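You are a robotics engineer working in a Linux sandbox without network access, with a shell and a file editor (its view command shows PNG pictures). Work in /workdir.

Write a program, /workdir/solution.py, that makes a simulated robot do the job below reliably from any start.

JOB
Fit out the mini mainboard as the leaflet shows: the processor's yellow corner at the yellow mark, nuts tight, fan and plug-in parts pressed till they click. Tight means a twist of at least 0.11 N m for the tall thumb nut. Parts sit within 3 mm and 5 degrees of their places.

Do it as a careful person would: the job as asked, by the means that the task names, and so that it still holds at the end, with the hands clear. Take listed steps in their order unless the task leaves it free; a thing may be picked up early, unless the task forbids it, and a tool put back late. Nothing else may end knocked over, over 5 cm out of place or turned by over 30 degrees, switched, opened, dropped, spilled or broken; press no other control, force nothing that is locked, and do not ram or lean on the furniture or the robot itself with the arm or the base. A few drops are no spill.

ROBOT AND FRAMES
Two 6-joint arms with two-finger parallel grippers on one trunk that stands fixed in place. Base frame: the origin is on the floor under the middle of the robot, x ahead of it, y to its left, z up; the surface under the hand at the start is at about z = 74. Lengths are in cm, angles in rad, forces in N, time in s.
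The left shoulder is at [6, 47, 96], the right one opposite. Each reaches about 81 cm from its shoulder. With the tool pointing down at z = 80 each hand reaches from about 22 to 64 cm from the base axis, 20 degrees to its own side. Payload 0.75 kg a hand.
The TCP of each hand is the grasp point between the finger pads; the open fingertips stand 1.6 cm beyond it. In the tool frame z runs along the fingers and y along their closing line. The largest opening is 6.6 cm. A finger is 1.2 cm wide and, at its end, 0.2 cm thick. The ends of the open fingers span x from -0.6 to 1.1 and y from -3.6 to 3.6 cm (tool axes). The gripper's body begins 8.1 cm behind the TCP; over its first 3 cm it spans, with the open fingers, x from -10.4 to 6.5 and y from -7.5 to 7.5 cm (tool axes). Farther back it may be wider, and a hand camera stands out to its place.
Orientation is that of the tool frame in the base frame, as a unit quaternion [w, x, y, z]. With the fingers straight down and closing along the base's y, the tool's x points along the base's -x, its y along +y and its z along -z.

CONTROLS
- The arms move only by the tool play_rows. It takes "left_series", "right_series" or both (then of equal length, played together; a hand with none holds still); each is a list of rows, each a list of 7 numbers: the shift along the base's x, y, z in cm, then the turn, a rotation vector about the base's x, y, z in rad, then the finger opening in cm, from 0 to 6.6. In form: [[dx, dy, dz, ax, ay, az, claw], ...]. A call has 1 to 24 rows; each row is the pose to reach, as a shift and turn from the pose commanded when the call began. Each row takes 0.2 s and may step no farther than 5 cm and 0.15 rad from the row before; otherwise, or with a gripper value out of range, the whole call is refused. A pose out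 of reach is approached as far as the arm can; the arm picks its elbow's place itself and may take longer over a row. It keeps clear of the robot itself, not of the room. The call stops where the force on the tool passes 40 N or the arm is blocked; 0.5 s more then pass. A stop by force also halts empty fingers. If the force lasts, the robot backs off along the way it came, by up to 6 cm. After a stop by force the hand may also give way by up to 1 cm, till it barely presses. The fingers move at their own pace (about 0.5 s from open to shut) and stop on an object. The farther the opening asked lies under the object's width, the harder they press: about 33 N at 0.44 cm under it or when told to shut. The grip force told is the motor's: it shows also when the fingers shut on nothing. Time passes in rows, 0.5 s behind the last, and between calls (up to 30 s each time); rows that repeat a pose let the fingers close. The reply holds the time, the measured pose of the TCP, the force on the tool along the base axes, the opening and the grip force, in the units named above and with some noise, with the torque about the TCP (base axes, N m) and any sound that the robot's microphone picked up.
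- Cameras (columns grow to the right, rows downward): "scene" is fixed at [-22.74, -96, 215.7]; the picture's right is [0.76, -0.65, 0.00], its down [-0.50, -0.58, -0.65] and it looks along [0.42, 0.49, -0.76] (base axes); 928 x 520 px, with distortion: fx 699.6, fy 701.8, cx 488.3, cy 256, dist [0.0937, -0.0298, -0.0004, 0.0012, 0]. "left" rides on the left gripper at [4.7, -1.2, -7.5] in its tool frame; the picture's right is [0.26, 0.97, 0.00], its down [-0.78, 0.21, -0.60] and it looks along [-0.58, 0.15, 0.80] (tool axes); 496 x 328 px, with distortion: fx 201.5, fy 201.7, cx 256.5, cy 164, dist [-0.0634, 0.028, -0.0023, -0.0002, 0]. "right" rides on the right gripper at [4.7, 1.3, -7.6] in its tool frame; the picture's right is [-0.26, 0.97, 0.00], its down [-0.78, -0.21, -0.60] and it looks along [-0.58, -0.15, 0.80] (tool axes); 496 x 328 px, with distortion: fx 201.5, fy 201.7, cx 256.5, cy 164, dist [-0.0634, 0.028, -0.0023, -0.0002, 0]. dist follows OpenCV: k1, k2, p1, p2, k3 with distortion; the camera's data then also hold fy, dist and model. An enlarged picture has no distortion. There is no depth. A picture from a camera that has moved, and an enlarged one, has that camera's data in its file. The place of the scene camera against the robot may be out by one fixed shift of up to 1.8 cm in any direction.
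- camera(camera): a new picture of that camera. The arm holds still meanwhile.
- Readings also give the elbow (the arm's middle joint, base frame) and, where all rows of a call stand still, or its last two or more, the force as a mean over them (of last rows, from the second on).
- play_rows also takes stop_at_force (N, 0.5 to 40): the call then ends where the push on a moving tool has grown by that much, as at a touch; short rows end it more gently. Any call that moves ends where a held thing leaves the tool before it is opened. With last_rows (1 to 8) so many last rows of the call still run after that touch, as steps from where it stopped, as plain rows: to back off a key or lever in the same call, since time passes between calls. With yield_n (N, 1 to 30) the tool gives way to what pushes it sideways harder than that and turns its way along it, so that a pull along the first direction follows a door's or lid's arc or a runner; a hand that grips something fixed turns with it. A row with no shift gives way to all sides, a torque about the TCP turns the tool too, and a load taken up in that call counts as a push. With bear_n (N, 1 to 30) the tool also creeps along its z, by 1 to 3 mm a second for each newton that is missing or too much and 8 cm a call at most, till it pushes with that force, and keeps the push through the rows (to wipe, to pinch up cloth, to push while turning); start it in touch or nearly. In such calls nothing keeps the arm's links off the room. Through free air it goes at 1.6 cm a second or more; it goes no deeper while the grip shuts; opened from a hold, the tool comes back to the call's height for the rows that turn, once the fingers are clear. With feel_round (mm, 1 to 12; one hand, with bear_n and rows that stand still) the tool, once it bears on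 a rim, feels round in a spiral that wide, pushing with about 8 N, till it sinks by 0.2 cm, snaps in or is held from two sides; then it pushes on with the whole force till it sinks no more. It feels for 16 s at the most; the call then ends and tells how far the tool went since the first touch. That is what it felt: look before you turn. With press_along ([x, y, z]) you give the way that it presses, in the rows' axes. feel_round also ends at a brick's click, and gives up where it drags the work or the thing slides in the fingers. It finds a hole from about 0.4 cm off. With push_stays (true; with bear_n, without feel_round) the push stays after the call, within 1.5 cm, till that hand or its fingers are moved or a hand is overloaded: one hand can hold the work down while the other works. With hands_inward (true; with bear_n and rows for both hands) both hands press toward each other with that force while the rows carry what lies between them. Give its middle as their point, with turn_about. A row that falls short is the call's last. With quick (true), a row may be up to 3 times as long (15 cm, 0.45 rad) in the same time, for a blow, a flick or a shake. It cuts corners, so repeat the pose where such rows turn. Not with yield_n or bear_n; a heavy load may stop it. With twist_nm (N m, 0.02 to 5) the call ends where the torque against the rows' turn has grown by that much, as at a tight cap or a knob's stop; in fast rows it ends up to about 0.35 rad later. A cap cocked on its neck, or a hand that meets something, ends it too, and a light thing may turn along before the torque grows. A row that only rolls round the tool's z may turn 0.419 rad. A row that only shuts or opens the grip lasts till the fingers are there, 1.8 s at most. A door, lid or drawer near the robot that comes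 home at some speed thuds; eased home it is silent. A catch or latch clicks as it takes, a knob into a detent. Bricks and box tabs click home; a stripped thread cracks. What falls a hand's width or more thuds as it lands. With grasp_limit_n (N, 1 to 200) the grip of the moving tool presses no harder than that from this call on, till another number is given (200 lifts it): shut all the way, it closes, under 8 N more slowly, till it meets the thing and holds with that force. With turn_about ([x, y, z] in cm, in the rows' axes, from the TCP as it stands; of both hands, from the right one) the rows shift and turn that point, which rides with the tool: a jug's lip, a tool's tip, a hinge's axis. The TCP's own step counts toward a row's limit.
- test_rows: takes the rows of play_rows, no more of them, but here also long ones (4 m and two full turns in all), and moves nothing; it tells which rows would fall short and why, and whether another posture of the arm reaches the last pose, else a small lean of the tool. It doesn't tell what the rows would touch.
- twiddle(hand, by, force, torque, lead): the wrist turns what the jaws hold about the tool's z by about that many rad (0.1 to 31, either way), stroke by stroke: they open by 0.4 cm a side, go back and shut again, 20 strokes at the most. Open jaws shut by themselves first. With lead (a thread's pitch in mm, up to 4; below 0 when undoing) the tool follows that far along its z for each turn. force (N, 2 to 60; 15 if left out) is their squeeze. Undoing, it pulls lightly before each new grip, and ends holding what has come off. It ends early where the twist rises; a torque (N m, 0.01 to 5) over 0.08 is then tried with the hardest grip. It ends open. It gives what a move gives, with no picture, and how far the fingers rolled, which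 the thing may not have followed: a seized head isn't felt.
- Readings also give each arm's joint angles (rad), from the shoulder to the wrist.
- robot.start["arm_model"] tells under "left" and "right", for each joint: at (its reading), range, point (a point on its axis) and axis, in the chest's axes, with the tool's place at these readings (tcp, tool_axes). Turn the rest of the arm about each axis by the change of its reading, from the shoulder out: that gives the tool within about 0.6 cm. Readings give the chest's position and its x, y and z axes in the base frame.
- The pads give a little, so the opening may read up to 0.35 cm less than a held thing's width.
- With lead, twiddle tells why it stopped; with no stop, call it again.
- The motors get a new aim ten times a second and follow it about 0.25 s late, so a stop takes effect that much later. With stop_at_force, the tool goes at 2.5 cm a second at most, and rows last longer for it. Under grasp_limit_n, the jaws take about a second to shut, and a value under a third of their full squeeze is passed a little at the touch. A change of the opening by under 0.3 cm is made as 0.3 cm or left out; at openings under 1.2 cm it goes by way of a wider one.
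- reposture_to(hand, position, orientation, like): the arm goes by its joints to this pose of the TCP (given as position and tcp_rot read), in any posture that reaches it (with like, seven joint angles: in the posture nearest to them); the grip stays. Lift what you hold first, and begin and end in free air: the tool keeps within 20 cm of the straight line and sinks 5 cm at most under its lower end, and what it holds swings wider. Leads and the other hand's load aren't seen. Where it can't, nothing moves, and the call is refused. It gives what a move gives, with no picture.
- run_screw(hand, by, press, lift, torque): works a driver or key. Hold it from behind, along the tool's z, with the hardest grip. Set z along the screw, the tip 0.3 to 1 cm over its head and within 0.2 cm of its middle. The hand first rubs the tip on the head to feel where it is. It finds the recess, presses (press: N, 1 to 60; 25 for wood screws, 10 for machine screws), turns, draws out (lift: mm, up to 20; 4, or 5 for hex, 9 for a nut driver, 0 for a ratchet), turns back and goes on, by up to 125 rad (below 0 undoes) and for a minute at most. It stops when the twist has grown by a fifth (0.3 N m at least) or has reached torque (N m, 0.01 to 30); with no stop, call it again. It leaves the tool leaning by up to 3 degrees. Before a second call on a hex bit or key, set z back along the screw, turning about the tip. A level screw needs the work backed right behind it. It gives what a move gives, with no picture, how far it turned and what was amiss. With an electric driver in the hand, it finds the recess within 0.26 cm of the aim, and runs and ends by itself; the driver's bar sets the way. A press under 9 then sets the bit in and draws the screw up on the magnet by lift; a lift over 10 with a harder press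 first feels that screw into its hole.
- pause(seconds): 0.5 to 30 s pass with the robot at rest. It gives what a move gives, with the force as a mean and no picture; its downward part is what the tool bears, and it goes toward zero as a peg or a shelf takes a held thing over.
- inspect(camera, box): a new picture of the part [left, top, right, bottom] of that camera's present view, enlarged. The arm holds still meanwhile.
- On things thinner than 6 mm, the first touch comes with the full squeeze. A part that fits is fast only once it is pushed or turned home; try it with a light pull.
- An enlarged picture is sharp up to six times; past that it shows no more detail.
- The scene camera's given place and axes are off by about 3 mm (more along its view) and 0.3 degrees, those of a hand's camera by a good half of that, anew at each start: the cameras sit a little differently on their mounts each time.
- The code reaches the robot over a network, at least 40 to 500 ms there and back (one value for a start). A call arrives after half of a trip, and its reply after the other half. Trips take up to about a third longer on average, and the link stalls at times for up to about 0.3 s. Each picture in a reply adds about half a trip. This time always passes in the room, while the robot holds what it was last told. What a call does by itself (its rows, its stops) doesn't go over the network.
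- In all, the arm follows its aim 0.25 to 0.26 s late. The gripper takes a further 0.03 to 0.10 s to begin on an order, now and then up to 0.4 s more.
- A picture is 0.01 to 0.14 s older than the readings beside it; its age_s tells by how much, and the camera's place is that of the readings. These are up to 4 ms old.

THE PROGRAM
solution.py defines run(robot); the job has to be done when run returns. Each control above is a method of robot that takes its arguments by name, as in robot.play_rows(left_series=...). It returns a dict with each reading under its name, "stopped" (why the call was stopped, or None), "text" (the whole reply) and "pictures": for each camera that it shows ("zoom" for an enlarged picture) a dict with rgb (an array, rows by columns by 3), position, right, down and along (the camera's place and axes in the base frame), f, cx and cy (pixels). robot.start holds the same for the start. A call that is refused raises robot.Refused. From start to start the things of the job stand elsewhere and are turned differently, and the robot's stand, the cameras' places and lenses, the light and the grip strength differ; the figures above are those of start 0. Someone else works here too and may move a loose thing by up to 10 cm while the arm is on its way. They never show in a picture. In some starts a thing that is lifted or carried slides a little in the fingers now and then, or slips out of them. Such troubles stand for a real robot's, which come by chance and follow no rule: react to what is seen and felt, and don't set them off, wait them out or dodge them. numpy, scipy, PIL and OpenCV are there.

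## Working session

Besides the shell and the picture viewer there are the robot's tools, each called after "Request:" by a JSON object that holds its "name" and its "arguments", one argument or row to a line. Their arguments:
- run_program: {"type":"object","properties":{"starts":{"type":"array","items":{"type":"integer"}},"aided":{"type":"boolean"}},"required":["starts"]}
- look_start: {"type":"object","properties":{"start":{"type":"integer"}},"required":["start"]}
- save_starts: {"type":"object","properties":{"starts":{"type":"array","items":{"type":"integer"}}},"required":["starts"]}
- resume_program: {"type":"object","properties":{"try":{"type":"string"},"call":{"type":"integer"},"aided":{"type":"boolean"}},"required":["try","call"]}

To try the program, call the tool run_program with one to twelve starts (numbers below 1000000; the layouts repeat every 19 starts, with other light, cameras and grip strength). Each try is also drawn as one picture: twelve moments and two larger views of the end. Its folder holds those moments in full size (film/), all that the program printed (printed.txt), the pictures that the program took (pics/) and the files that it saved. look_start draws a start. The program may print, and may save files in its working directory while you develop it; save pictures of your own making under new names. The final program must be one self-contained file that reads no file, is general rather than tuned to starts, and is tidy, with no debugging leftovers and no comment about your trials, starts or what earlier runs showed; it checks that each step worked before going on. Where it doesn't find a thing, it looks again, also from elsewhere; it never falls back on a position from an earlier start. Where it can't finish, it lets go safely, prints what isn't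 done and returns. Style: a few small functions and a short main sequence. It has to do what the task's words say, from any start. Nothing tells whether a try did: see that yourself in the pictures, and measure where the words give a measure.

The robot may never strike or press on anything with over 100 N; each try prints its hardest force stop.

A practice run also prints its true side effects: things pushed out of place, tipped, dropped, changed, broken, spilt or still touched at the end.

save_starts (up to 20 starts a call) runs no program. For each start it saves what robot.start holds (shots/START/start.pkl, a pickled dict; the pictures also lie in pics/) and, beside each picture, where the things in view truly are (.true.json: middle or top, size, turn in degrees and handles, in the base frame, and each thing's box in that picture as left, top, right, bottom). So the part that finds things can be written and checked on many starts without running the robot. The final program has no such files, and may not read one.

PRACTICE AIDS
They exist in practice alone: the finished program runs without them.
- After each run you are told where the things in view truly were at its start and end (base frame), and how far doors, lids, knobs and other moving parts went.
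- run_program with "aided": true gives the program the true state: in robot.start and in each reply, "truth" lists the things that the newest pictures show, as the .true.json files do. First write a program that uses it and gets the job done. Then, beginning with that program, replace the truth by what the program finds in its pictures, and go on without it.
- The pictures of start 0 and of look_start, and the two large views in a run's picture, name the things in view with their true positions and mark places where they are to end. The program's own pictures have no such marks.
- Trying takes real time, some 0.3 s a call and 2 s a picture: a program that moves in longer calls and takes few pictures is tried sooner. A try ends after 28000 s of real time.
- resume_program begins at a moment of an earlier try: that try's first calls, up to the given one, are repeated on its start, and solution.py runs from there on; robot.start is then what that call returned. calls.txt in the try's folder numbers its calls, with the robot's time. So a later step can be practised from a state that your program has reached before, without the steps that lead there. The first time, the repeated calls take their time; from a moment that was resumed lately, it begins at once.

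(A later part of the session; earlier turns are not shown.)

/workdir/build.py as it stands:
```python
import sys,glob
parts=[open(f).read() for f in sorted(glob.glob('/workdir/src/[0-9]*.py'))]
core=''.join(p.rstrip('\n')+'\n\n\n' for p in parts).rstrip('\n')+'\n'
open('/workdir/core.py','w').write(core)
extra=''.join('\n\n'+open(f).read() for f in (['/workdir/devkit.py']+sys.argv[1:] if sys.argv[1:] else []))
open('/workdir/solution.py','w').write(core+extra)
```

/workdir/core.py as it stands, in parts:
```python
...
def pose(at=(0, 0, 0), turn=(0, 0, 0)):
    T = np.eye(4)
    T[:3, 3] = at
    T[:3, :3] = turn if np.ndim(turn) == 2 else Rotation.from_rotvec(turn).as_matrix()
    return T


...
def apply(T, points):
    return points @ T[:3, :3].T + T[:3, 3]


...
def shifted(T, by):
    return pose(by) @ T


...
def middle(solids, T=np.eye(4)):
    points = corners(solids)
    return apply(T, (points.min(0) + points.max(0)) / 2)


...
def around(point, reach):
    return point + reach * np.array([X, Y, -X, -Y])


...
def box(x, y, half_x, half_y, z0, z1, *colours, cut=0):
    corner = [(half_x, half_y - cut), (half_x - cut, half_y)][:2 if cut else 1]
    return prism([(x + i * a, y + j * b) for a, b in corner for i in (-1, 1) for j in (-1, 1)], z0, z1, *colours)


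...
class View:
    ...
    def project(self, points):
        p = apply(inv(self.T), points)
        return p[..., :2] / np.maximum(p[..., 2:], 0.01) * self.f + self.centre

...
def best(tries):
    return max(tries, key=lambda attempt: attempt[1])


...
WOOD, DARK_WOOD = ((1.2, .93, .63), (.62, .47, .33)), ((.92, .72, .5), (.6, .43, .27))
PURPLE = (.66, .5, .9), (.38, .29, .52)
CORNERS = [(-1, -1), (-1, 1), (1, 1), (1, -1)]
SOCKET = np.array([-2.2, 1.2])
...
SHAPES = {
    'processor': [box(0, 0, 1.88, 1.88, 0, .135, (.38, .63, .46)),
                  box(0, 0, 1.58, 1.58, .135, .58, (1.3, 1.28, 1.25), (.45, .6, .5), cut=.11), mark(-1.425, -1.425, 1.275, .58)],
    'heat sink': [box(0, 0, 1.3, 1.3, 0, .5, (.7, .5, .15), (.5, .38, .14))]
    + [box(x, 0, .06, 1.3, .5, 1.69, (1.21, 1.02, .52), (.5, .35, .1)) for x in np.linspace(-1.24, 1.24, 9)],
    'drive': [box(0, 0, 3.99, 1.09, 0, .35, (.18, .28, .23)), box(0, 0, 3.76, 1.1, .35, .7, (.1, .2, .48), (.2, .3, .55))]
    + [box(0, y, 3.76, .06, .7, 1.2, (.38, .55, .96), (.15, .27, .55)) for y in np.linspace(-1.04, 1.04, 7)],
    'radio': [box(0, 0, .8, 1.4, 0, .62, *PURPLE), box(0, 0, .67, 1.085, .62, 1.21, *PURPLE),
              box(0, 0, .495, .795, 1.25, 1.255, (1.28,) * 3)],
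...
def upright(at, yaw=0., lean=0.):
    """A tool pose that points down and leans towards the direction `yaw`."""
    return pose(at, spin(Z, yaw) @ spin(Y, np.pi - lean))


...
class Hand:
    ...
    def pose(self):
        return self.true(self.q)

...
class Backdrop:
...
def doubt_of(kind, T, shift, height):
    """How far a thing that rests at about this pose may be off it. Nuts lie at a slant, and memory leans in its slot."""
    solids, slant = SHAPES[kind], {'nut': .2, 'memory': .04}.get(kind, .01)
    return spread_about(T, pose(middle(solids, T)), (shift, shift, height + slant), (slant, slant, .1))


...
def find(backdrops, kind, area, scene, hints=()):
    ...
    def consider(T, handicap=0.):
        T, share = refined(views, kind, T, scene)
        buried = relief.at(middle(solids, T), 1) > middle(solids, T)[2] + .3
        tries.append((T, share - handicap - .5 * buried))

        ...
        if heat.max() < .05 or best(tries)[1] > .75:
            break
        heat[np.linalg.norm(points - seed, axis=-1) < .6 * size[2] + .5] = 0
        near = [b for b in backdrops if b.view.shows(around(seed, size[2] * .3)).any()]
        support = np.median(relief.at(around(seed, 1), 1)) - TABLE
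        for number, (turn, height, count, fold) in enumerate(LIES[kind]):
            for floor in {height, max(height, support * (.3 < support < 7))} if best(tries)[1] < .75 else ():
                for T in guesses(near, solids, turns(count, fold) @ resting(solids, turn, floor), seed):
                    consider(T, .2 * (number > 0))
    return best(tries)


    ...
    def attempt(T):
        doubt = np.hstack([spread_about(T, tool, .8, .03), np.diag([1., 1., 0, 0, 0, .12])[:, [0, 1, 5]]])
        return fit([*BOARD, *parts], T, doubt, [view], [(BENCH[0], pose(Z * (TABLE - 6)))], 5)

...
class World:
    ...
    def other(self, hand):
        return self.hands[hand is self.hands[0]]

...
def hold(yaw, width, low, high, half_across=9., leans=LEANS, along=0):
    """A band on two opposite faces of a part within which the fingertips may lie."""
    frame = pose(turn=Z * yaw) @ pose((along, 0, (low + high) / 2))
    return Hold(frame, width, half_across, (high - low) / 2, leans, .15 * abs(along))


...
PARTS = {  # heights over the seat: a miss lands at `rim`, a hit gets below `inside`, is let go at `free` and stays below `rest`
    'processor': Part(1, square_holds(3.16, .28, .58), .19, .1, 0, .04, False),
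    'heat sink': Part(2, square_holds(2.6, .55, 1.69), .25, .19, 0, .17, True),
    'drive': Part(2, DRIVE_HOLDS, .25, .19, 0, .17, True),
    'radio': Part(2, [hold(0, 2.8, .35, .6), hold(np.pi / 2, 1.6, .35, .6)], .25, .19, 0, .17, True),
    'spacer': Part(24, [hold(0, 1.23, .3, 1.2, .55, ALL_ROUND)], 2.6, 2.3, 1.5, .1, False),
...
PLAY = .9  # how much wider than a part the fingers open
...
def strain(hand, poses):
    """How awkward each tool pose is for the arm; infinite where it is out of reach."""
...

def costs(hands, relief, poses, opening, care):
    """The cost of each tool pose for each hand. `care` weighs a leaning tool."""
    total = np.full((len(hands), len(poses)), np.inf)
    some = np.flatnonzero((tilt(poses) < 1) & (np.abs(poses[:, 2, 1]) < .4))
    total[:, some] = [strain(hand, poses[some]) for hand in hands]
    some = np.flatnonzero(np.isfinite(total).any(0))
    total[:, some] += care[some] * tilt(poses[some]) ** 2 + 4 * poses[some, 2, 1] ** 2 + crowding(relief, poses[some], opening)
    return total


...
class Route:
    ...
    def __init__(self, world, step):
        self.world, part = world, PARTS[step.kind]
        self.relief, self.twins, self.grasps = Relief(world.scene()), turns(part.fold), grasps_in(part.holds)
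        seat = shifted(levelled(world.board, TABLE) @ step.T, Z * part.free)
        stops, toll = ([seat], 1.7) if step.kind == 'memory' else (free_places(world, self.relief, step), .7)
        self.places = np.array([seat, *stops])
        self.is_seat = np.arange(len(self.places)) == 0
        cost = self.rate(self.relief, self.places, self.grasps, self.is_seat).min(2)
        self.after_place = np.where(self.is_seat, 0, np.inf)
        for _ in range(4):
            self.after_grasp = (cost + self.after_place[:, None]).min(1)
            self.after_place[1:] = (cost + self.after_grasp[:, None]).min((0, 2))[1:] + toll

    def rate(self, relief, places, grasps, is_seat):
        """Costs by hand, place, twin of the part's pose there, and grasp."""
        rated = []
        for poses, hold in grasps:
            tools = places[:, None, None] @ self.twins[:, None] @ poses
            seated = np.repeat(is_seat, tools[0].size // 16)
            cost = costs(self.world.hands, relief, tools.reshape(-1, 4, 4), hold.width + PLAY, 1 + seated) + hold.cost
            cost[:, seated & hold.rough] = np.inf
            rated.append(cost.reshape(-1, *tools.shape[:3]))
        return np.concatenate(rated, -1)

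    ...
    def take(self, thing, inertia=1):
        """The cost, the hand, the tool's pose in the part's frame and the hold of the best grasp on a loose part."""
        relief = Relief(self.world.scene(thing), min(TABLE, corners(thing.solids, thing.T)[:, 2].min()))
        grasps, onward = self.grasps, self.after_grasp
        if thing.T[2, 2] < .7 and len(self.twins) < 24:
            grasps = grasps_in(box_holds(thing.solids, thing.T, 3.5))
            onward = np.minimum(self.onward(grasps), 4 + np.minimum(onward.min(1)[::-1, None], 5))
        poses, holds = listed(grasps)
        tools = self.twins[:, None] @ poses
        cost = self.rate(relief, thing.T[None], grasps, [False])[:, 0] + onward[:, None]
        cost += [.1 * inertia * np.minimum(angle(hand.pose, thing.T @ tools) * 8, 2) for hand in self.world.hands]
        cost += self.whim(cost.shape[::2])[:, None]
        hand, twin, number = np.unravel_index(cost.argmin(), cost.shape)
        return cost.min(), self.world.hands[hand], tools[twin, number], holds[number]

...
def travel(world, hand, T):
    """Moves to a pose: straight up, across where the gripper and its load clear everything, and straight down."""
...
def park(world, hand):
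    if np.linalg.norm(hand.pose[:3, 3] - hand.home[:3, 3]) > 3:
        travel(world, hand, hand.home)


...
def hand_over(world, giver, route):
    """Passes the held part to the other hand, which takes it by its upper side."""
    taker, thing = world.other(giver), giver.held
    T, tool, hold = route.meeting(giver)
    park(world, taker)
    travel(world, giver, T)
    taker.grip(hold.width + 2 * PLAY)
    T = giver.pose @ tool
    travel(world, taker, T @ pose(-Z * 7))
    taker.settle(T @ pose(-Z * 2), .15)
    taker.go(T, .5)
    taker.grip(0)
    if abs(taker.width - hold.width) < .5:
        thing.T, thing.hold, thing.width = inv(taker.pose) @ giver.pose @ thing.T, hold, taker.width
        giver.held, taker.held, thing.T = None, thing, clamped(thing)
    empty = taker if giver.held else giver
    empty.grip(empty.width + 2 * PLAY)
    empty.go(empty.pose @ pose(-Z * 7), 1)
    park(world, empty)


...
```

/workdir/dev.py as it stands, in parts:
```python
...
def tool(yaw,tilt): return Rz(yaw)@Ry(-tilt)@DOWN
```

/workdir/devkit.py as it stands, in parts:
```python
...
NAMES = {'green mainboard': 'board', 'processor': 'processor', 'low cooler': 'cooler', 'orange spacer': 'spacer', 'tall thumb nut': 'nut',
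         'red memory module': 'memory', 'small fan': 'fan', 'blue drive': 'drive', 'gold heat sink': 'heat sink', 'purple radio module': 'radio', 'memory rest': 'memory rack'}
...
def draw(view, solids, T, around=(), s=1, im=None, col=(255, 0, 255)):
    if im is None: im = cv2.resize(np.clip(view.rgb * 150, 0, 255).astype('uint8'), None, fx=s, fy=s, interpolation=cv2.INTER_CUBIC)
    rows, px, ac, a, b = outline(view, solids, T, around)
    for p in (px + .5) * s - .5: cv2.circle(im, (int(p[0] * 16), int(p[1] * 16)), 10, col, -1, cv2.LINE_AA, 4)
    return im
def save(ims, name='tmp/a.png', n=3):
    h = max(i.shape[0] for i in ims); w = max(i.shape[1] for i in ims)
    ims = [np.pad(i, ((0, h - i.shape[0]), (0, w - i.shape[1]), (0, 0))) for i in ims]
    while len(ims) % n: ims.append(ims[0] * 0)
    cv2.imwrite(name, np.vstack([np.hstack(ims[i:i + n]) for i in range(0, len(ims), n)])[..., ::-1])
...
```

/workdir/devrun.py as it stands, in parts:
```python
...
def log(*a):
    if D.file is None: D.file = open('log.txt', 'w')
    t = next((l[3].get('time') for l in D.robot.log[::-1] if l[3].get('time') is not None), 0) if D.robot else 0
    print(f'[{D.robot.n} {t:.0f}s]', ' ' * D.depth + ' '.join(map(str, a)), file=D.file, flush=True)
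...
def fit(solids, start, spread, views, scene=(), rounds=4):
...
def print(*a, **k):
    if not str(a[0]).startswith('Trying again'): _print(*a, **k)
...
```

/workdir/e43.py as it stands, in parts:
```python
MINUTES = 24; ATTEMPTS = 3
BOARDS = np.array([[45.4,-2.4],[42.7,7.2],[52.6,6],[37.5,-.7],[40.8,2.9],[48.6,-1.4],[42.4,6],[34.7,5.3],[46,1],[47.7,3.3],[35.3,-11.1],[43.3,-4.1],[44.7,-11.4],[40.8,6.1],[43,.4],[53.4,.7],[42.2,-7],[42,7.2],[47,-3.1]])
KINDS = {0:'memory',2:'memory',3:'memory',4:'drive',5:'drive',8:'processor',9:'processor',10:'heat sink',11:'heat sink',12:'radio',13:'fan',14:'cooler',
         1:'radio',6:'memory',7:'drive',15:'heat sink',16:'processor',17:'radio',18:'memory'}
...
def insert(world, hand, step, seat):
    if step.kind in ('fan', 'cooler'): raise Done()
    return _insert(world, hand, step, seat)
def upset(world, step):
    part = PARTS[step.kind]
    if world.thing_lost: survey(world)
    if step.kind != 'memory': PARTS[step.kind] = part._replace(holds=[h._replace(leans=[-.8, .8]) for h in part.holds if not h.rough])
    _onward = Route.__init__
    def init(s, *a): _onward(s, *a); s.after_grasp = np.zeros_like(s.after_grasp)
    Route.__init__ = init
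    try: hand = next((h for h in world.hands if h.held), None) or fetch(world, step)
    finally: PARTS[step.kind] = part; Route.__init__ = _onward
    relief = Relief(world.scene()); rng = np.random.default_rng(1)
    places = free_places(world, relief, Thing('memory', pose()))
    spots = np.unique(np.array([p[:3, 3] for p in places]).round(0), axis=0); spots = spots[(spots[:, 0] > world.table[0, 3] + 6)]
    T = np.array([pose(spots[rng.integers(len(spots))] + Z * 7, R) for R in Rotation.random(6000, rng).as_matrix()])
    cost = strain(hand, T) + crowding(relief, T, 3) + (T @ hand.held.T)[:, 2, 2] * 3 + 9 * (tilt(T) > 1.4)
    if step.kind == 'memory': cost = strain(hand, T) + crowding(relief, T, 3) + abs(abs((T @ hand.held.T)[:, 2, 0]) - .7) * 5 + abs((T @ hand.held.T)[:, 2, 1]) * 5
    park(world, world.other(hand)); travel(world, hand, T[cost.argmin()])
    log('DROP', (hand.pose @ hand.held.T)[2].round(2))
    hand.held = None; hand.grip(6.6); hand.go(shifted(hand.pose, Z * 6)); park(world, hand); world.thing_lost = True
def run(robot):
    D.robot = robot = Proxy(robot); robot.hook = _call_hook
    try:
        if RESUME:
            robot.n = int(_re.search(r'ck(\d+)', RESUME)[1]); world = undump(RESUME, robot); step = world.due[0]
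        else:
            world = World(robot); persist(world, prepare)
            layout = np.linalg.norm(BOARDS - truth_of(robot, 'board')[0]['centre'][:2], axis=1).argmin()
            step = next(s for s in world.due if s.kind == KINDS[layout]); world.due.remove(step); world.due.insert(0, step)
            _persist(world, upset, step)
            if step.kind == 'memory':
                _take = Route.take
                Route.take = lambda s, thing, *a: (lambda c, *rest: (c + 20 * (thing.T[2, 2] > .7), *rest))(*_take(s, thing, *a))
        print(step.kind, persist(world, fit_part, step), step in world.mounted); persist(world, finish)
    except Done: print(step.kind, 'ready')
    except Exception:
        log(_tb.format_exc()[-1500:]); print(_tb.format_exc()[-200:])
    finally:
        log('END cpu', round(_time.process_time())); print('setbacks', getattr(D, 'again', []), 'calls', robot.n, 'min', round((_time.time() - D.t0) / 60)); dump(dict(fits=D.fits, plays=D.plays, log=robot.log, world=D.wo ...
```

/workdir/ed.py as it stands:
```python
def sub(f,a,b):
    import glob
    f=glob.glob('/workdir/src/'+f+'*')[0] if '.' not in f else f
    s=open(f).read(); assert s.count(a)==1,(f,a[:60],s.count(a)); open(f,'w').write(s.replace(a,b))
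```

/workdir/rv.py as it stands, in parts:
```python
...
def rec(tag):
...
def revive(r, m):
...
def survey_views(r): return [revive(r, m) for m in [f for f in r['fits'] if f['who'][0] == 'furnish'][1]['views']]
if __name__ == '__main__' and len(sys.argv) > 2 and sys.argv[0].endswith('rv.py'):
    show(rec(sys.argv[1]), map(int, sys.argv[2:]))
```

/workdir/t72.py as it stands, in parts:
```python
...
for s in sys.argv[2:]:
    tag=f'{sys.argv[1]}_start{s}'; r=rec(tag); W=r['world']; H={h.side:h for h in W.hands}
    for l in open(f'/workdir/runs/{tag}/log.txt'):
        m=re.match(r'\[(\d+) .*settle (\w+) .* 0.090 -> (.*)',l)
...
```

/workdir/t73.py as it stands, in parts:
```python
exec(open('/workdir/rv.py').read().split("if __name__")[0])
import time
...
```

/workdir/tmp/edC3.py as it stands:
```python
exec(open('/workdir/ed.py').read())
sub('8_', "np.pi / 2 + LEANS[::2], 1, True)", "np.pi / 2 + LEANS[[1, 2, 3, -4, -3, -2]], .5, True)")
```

View /workdir/tmp/a.png

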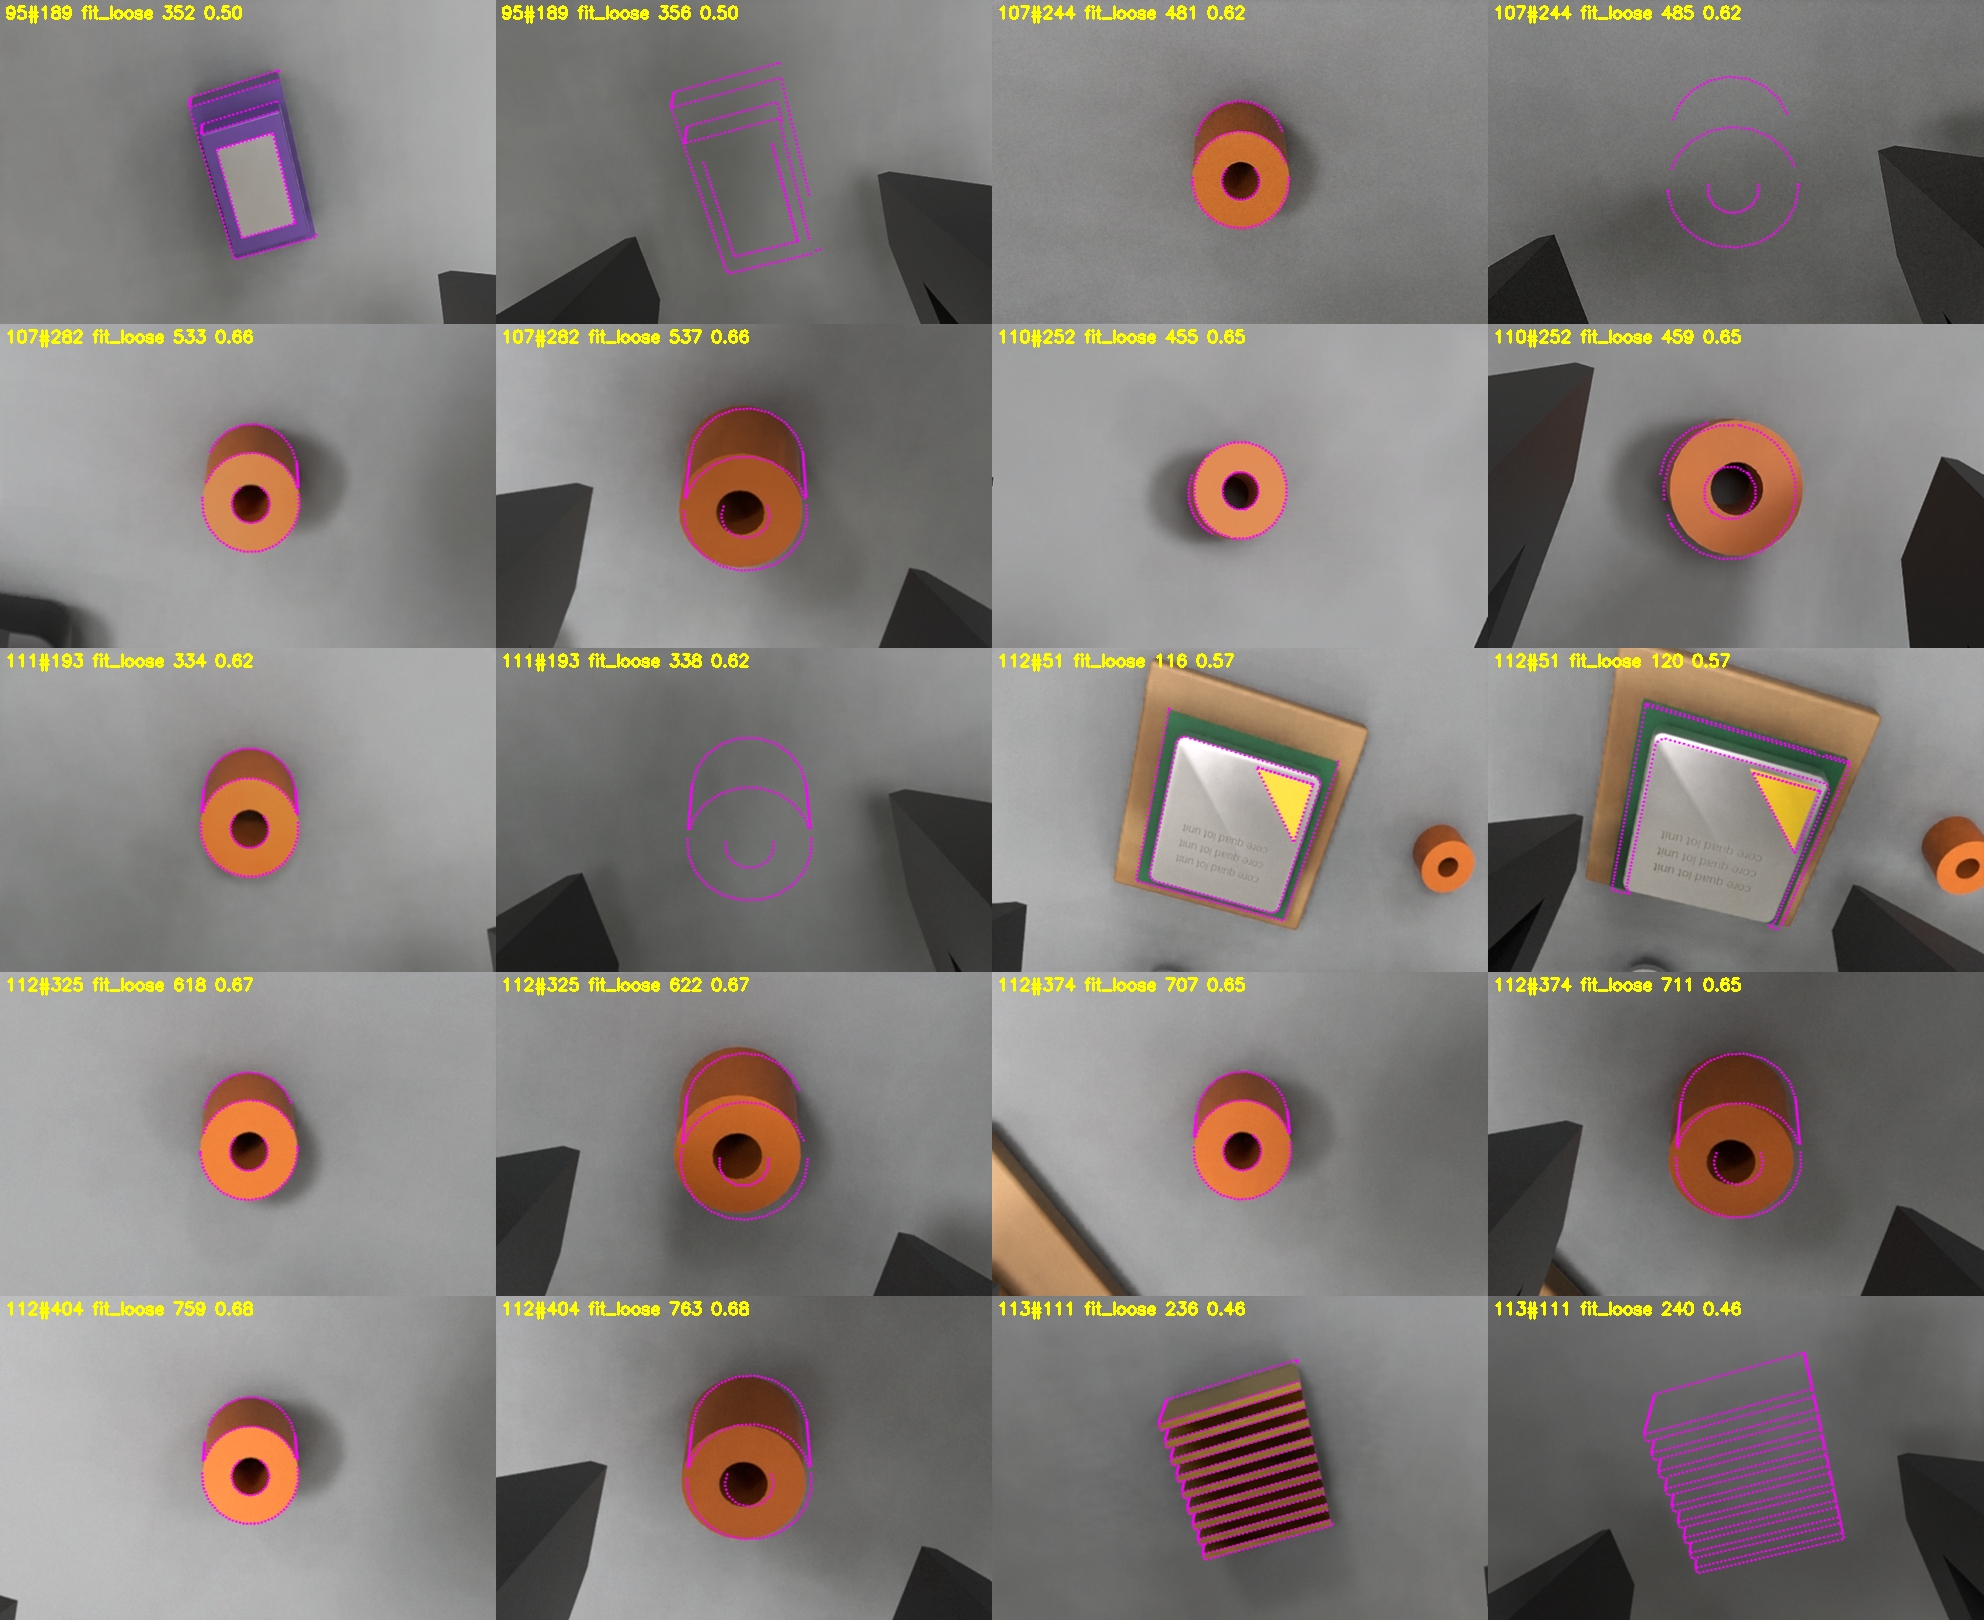

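```bash
cd /workdir; export RUN=061; cat > t74.py <<'EOF'
exec(open('/workdir/rv.py').read().split("if __name__")[0])
ims=[]
for a in sys.argv[2:]:
    s,kind=a.split(':'); r=rec(f'{sys.argv[1]}_start{s}')
    drop=int([l for l in open(r['dir']+'/log.txt') if 'DROP' in l][0][1:].split()[0])
    t=[(x['centre'],x['tilt']) for l in r['log'] if l[0]>drop+10 for x in l[3].get('truth',[]) if NAMES.get(x['name'])==kind][:1]
    F=[(k,f) for k,f in enumerate(r['fits']) if f['n']>drop and f['kind']==kind][:9]
    print(s,kind,t,[(k,f['who'][0],round(float(f['share']),2),middle(f['solids'],f['T']).round(1).tolist(),f['T'][2,:3].round(1).tolist()) for k,f in F][:1])
    k,f=F[0]; m=f['views'][0]; v=revive(r,m)
    z=[f for k,f in F if len(f['views'])>1]
    if z: v=revive(r,z[0]['views'][1]); im=draw(v,z[0]['solids'],z[0]['T'],z[0]['scene'])
    else:
        c=v.project(np.array(t[0][0])); im=draw(v,f['solids'],f['T'],f['scene'],3); x,y=(c*3).astype(int); im=im[max(y-162,0):y+162,max(x-248,0):x+248].copy()
    cv2.putText(im,f'{s} {kind}',(5,18),0,.6,(255,255,0),2); ims.append(im)
save(ims,'tmp/a.png',4)
EOF
python3 t74.py 061 23:drive 24:drive 27:processor '29:heat sink' '30:heat sink' 31:radio 32:fan 33:cooler
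```

```text
23 drive [([40.7, -32.3, 75.1], 90)] [(58, 'fit_about', 0.53, [40.5, -32.3, 75.0], [0.0, 1.0, -0.0])]
24 drive [([42.3, -15.3, 74.6], 180)] [(58, 'fit_about', 1.0, [42.5, -15.1, 74.6], [0.0, 0.0, -1.0])]
27 processor [([47.2, 22.5, 74.3], 180)] [(62, 'fit_about', 1.0, [46.7, 22.4, 74.5], [0.0, 0.0, -1.0])]
29 heat sink [([24.9, 14.3, 75.3], 90)] [(130, 'fit_about', 0.03, [24.4, 14.3, 74.9], [-0.0, 0.0, 1.0])]
30 heat sink [([29.1, -23.9, 75.3], 90)] [(78, 'fit_about', 0.23, [29.4, -23.9, 75.5], [-1.0, 0.0, 0.0])]
31 radio [] [(58, 'fit_about', 0.78, [36.7, -24.6, 74.7], [0.0, 0.0, 1.0])]
32 fan [([48.9, 32.9, 74.6], 0)] [(58, 'fit_about', 1.0, [48.8, 33.6, 74.5], [-0.0, -0.0, 1.0])]
33 cooler [([35.7, 32.0, 75.5], 180)] [(60, 'fit_about', 0.76, [35.7, 31.9, 75.6], [-0.0, 0.0, -1.0])]
```

View /workdir/tmp/a.png

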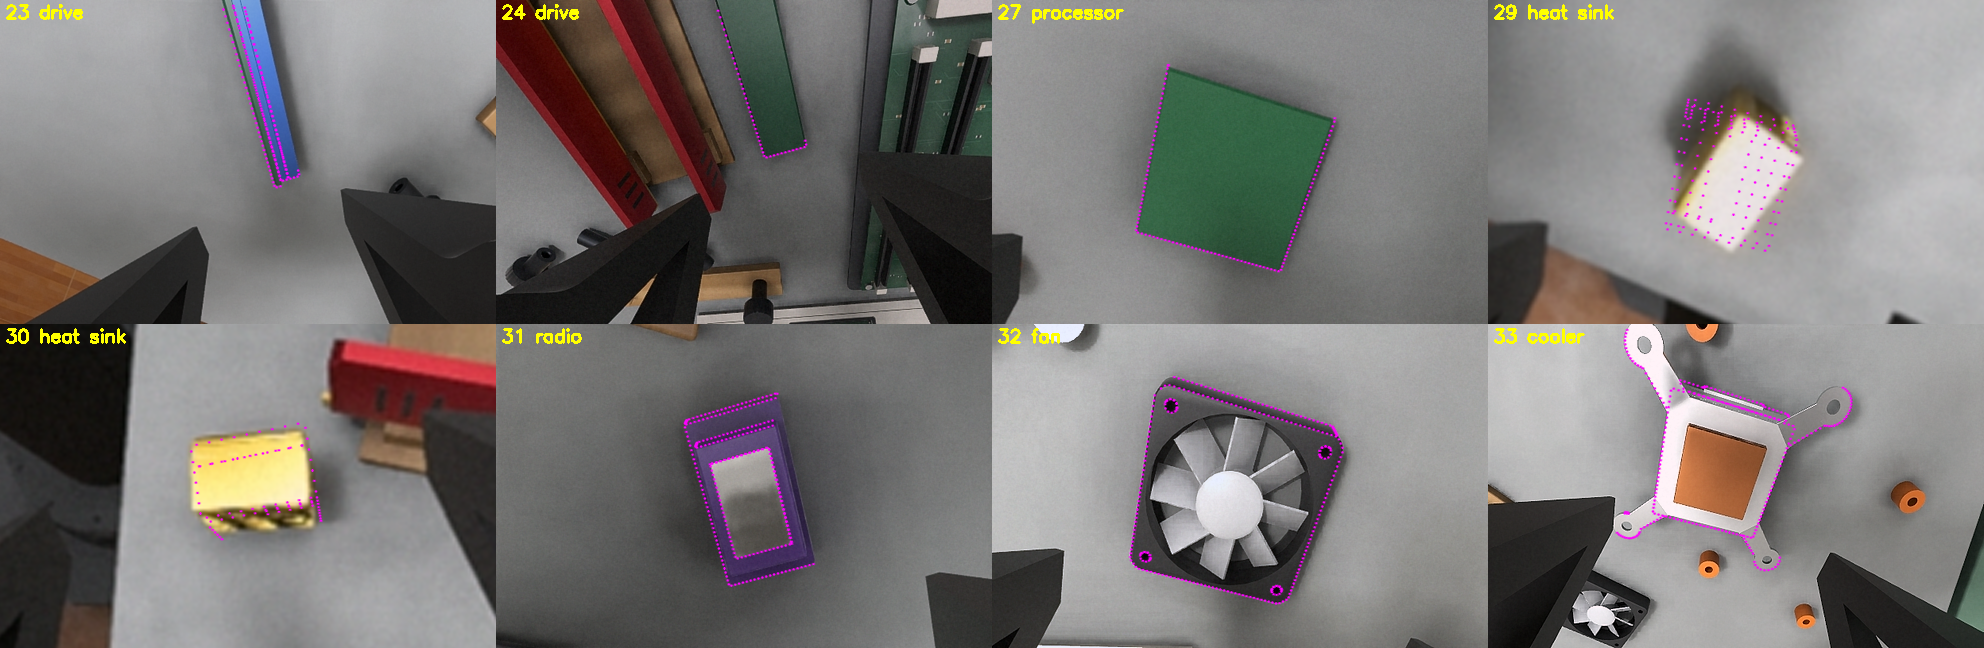

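```bash
cd /workdir; cat > tmp/e.py <<'EOF'
exec(open('/workdir/ed.py').read())
sub('3_', '''    'heat sink': [box(0, 0, 1.3, 1.3, 0, .5, (.7, .5, .15), (.5, .38, .14))]
    + [box(x, 0, .06, 1.3, .5, 1.69, (1.21, 1.02, .52), (.5, .35, .1)) for x in np.linspace(-1.24, 1.24, 9)],
    'drive': [box(0, 0, 3.99, 1.09, 0, .35, (.18, .28, .23)), box(0, 0, 3.76, 1.1, .35, .7, (.1, .2, .48), (.2, .3, .55))]
    + [box(0, y, 3.76, .06, .7, 1.2, (.38, .55, .96), (.15, .27, .55)) for y in np.linspace(-1.04, 1.04, 7)],
''', '''    'heat sink': [box(0, 0, 1.3, 1.3, 0, .495, *BRIGHT_GOLD), box(0, 0, 1.24, 1.3, .495, .5, (.7, .5, .15), GOLD[1])]
    + [box(x, 0, .06, 1.3, .495, 1.69, *GOLD if abs(x) < 1 else BRIGHT_GOLD) for x in np.linspace(-1.24, 1.24, 9)],
    'drive': [box(0, 0, 3.99, 1.09, 0, .35, (.18, .28, .23)), box(0, 0, 3.76, 1.1, .35, .695, BLUE[0], (.2, .3, .55)),
              box(0, 0, 3.76, 1.04, .695, .7, (.1, .2, .48), (.2, .3, .55))]
    + [box(0, y, 3.76, .06, .695, 1.2, *BLUE) for y in np.linspace(-1.04, 1.04, 7)],
''')
sub('3_', "PURPLE = (.66, .5, .9), (.38, .29, .52)\n", "GOLD, BRIGHT_GOLD = ((1.21, 1.02, .52), (.5, .35, .1)), ((1.42, 1.22, .68), (.5, .36, .12))\nPURPLE, BLUE = ((.66, .5, .9), (.38, .29, .52)), ((.38, .55, .96), (.15, .27, .55))\n")
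sub('9_', "if abs(taker.width - hold.width) < .5:", "if max(hold.width - .8, .4) < taker.width < hold.width + .5:")
EOF
python3 tmp/e.py; python3 build.py devrun.py e43.py
cat > t75.py <<'EOF'
# refit logged fits of a kind with the current shape: old share vs new share, and pose change
exec(open('/workdir/rv.py').read().split("if __name__")[0])
from multiprocessing import Pool
def one(tag):
    r=rec(tag); out=[]
    for k,f in enumerate(r['fits']):
        if f['kind'] in sys.argv[2].split(',') and f['who'][0] in ('fit_about','inspect','fit_loose') and f['share']>.4:
            T,s=fit(SHAPES[f['kind']],f['start'],f['spread'],[revive(r,m) for m in f['views']],f['scene'],f['rounds'])
            out.append((tag,k,f['kind'],f['who'][1],f['share'],s,np.linalg.norm(middle(f['solids'],T)-middle(f['solids'],f['T']))))
    return out
R=sum(Pool(8).map(one,[d.split('/')[-1] for d in glob.glob(f'/workdir/runs/{sys.argv[1]}_start*')]),[])
for kind in sys.argv[2].split(','):
    a=np.array([x[4:] for x in R if x[2]==kind]); print(kind,len(a),'mean old new move',a.mean(0).round(3),'p5',np.percentile(a,5,0).round(2))
print([(x[0],x[1],x[3],*np.round(x[4:],2).tolist()) for x in R if x[6]>.08 or x[5]<x[4]-.1])
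EOF
nproc; python3 t75.py 060 'heat sink,drive'
```

```text
2
heat sink 164 mean old new move [0.72 0.71 0.03] p5 [0.43 0.42 0.  ]
drive 207 mean old new move [0.72 0.71 0.04] p5 [0.41 0.4  0.  ]
[('060_start111', 88, 'fit_held', 0.52, 0.46, 0.26), ('060_start111', 135, 'fit_held', 0.42, 0.39, 0.16), ('060_start111', 139, 'fit_held', 0.46, 0.43, 0.27), ('060_start112', 163, 'fit_held', 0.56, 0.67, 0.24), ('060_start112', 164, 'fit_held', 0.46, 0.48, 0.25), ('060_start112', 171, 'fit_held', 0.42, 0.39, 0.13), ('060_start100', 82, 'fit_held', 0.56, 0.47, 0.21), ('060_start100', 85, 'fit_held', 0.41, 0.29, 0.35), ('060_start100', 125, 'fit_held', 0.52, 0.65, 0.34), ('060_start100', 129, 'fit_held', 0.41, 0.4, 0.26), ('060_start100', 132, 'fit_held', 0.43, 0.41, 0.09), ('060_start96', 76, 'identify', 0.44, 0.42, 0.26), ('060_start109', 91, 'review', 0.7, 0.63, 0.25), ('060_start109', 92, 'review', 0.68, 0.6, 0.21), ('060_start109', 93, 'review', 0.67, 0.67, 0.2), ('060_start109', 94, 'review', 0.7, 0.65, 0.23), ('060_start109', 95, 'review', 0.69, 0.65, 0.12), ('060_start109', 133, 'fit_held', 0.56, 0.41, 0.23), ('060_start113', 155, 'fit_held', 0.5, 0.47, 0.18), ('060_start113', 202, 'fit_held', 0.47, 0.46, 0.12), ('060_start113', 206, 'fit_held', 0.41, 0.38, 0.14), ('060_start107', 121, 'fit_held', 0.44, 0.52, 0.26), ('060_start107', 166, 'fit_held', 0.48, 0.48, 0.15), ('060_start107', 168, 'fit_held', 0.48, 0.44, 0.16), ('060_start107', 170, 'fit_held', 0.48, 0.46, 0.3), ('060_start110', 87, 'fit_held', 0.45, 0.4, 0.44), ('060_start110', 123, 'review', 0.81, 0.87, 0.31), ('060_start110', 140, 'fit_held', 0.52, 0.66, 0.5), ('060_start110', 142, 'fit_held', 0.48, 0.44, 0.29), ('060_start110', 144, 'fit_held', 0.49, 0.46, 0.12), ('060_start110', 145, 'fit_held', 0.41, 0.42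, 0.17), ('060_start110', 146, 'fit_held', 0.46, 0.43, 0.1), ('060_start110', 148, 'fit_held', 0.41, 0.39, 0.18), ('060_start95', 72, 'review', 0.88, 0.85, 0.13), ('060_start95', 93, 'fit_held', 0.47, 0.5, 0.31), ('060_start95', 158, 'fit_held', 0.4, 0.43, 0.72), ('060_start95', 159, 'fit_held', 0.45, 0.44, 0.12), ('060_start95', 162, 'fit_held', 0.41, 0.32, 0.97), ('060_start106', 68, 'review', 0.76, 0.81, 0.15), ('060_start106', 88, 'fit_held', 0.41, 0.43, 0.13), ('060_start106', 98, 'fit_held', 0.43, 0.43, 0.2), ('060_start106', 129, 'identify', 0.85, 0.87, 0.41), ('060_start106', 145, 'fit_held', 0.66, 0.46, 0.51), ('060_start106', 149, 'fit_held', 0.45, 0.4, 0.25)]
```

```bash
cd /workdir; cat > tmp/e.py <<'EOF'
exec(open('/workdir/ed.py').read())
sub('5_', '''    """How far a thing that rests at about this pose may be off it. Nuts lie at a slant, and memory leans in its slot."""
    solids, slant = SHAPES[kind], {'nut': .2, 'memory': .04}.get(kind, .01)
''', '''    """How far a thing that rests at about this pose may be off it. Nuts and fallen parts lie at a slant, and memory leans."""
    solids, slant = SHAPES[kind], {'nut': .2, 'memory': .04}.get(kind, .01)
    if np.abs(T[2, :3]).max() < .995:
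        slant = max(slant, .1)
''')
sub('5_', "consider(T, .2 * (number > 0))\n", '''consider(T, .15 * (number > 0))
    for T, _ in sorted(tries[1:], key=lambda attempt: -attempt[1])[:3] if best(tries)[1] < .6 and kind in PARTS else ():
        for turn in around(0, .25):
            consider(pose(middle(solids, T) + Z * size[1] / 8, turn) @ shifted(T, -middle(solids, T)), .15)
''')
sub('8_', '''def costs(hands, relief, poses, opening, care):
    """The cost of each tool pose for each hand. `care` weighs a leaning tool."""''', '''def costs(hands, relief, poses, opening, care, skew=.4):
    """The cost of each tool pose for each hand. `care` weighs a leaning tool; `skew` limits the slope of its closing line."""''')
sub('8_', "(np.abs(poses[:, 2, 1]) < .4))", "(np.abs(poses[:, 2, 1]) < skew))")
sub('8_', '''        rated = []
''', '''        rated, skew = [], .4 if self.round else .75
''')
sub('8_', "hold.width + PLAY, 1 + seated) + hold.cost", "hold.width + PLAY, 1 + seated, skew) + hold.cost")
sub('8_', "        self.world, part = world, PARTS[step.kind]\n", "        part = PARTS[step.kind]\n        self.world, self.round = world, part.fold > 4\n")
sub('8_', "thing.T[2, 2] < .7 and len(self.twins) < 24", "thing.T[2, 2] < .7 and not self.round")
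sub('/workdir/e43.py', "    park(world, world.other(hand)); travel(world, hand, T[cost.argmin()])", '''    if OVER_BOARD and world.layout not in (4, 10, 11, 8):
        rng = np.random.default_rng(world.layout)
        T = np.array([shifted(upright(apply(world.board, [*rng.uniform(-6, 6, 2), 10]), rng.uniform(-3, 3), rng.uniform(-.4, .4)), 0 * Z) for _ in range(40)])
        cost = strain(hand, T).round(0)
    park(world, world.other(hand)); travel(world, hand, T[cost.argmin()])''')
sub('/workdir/e43.py', "    if step.kind != 'memory': PARTS", "    if step.kind != 'memory' and world.layout in (4, 10, 11, 8): PARTS")
sub('/workdir/e43.py', "            layout = np", "            world.layout = layout = np")
sub('/workdir/e43.py', "MINUTES = 24;", "OVER_BOARD = True; MINUTES = 22;")
sub('/workdir/e43.py', "13:'fan',14:'cooler',", "13:'spacer',14:'nut',")
sub('/workdir/e43.py', "step.kind in ('fan', 'cooler')", "step.kind in ('fan', 'cooler', 'nut')")
sub('/workdir/e43.py', "lambda c, *rest: (c + 20 * (thing.T[2, 2] > .7), *rest)", "lambda c, *rest: (c + 20 * (thing.T[2, 2] > .99), *rest)")
EOF
python3 tmp/e.py; python3 build.py devrun.py e43.py; python3 t73.py | grep -c give; head -c 600 runs/060_start95/calls.txt; grep -m2 -n -i heard runs/060_start95/calls.txt | cut -c1-300
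```

```text
8
1 2.1 s reposture_to
2 4.0 s reposture_to
3 5.4 s reposture_to
4 5.8 s inspect
5 7.8 s play_rows
6 8.2 s inspect
7 10.0 s play_rows
8 10.3 s inspect
9 12.2 s play_rows
10 12.6 s inspect
11 14.0 s reposture_to
12 14.4 s inspect
13 16.6 s reposture_to
14 17.0 s inspect
15 23.9 s inspect
16 26.5 s reposture_to
17 26.9 s inspect
18 29.7 s reposture_to
19 30.1 s inspect
20 32.3 s reposture_to
21 32.6 s inspect
22 35.1 s reposture_to
23 35.5 s inspect
24 37.7 s reposture_to
25 38.1 s inspect
26 40.8 s reposture_to
27 41.1 s inspect
28 44.8 s reposture_to
29 45.1 s inspect
30 48.9 s reposture_to
31 5
```

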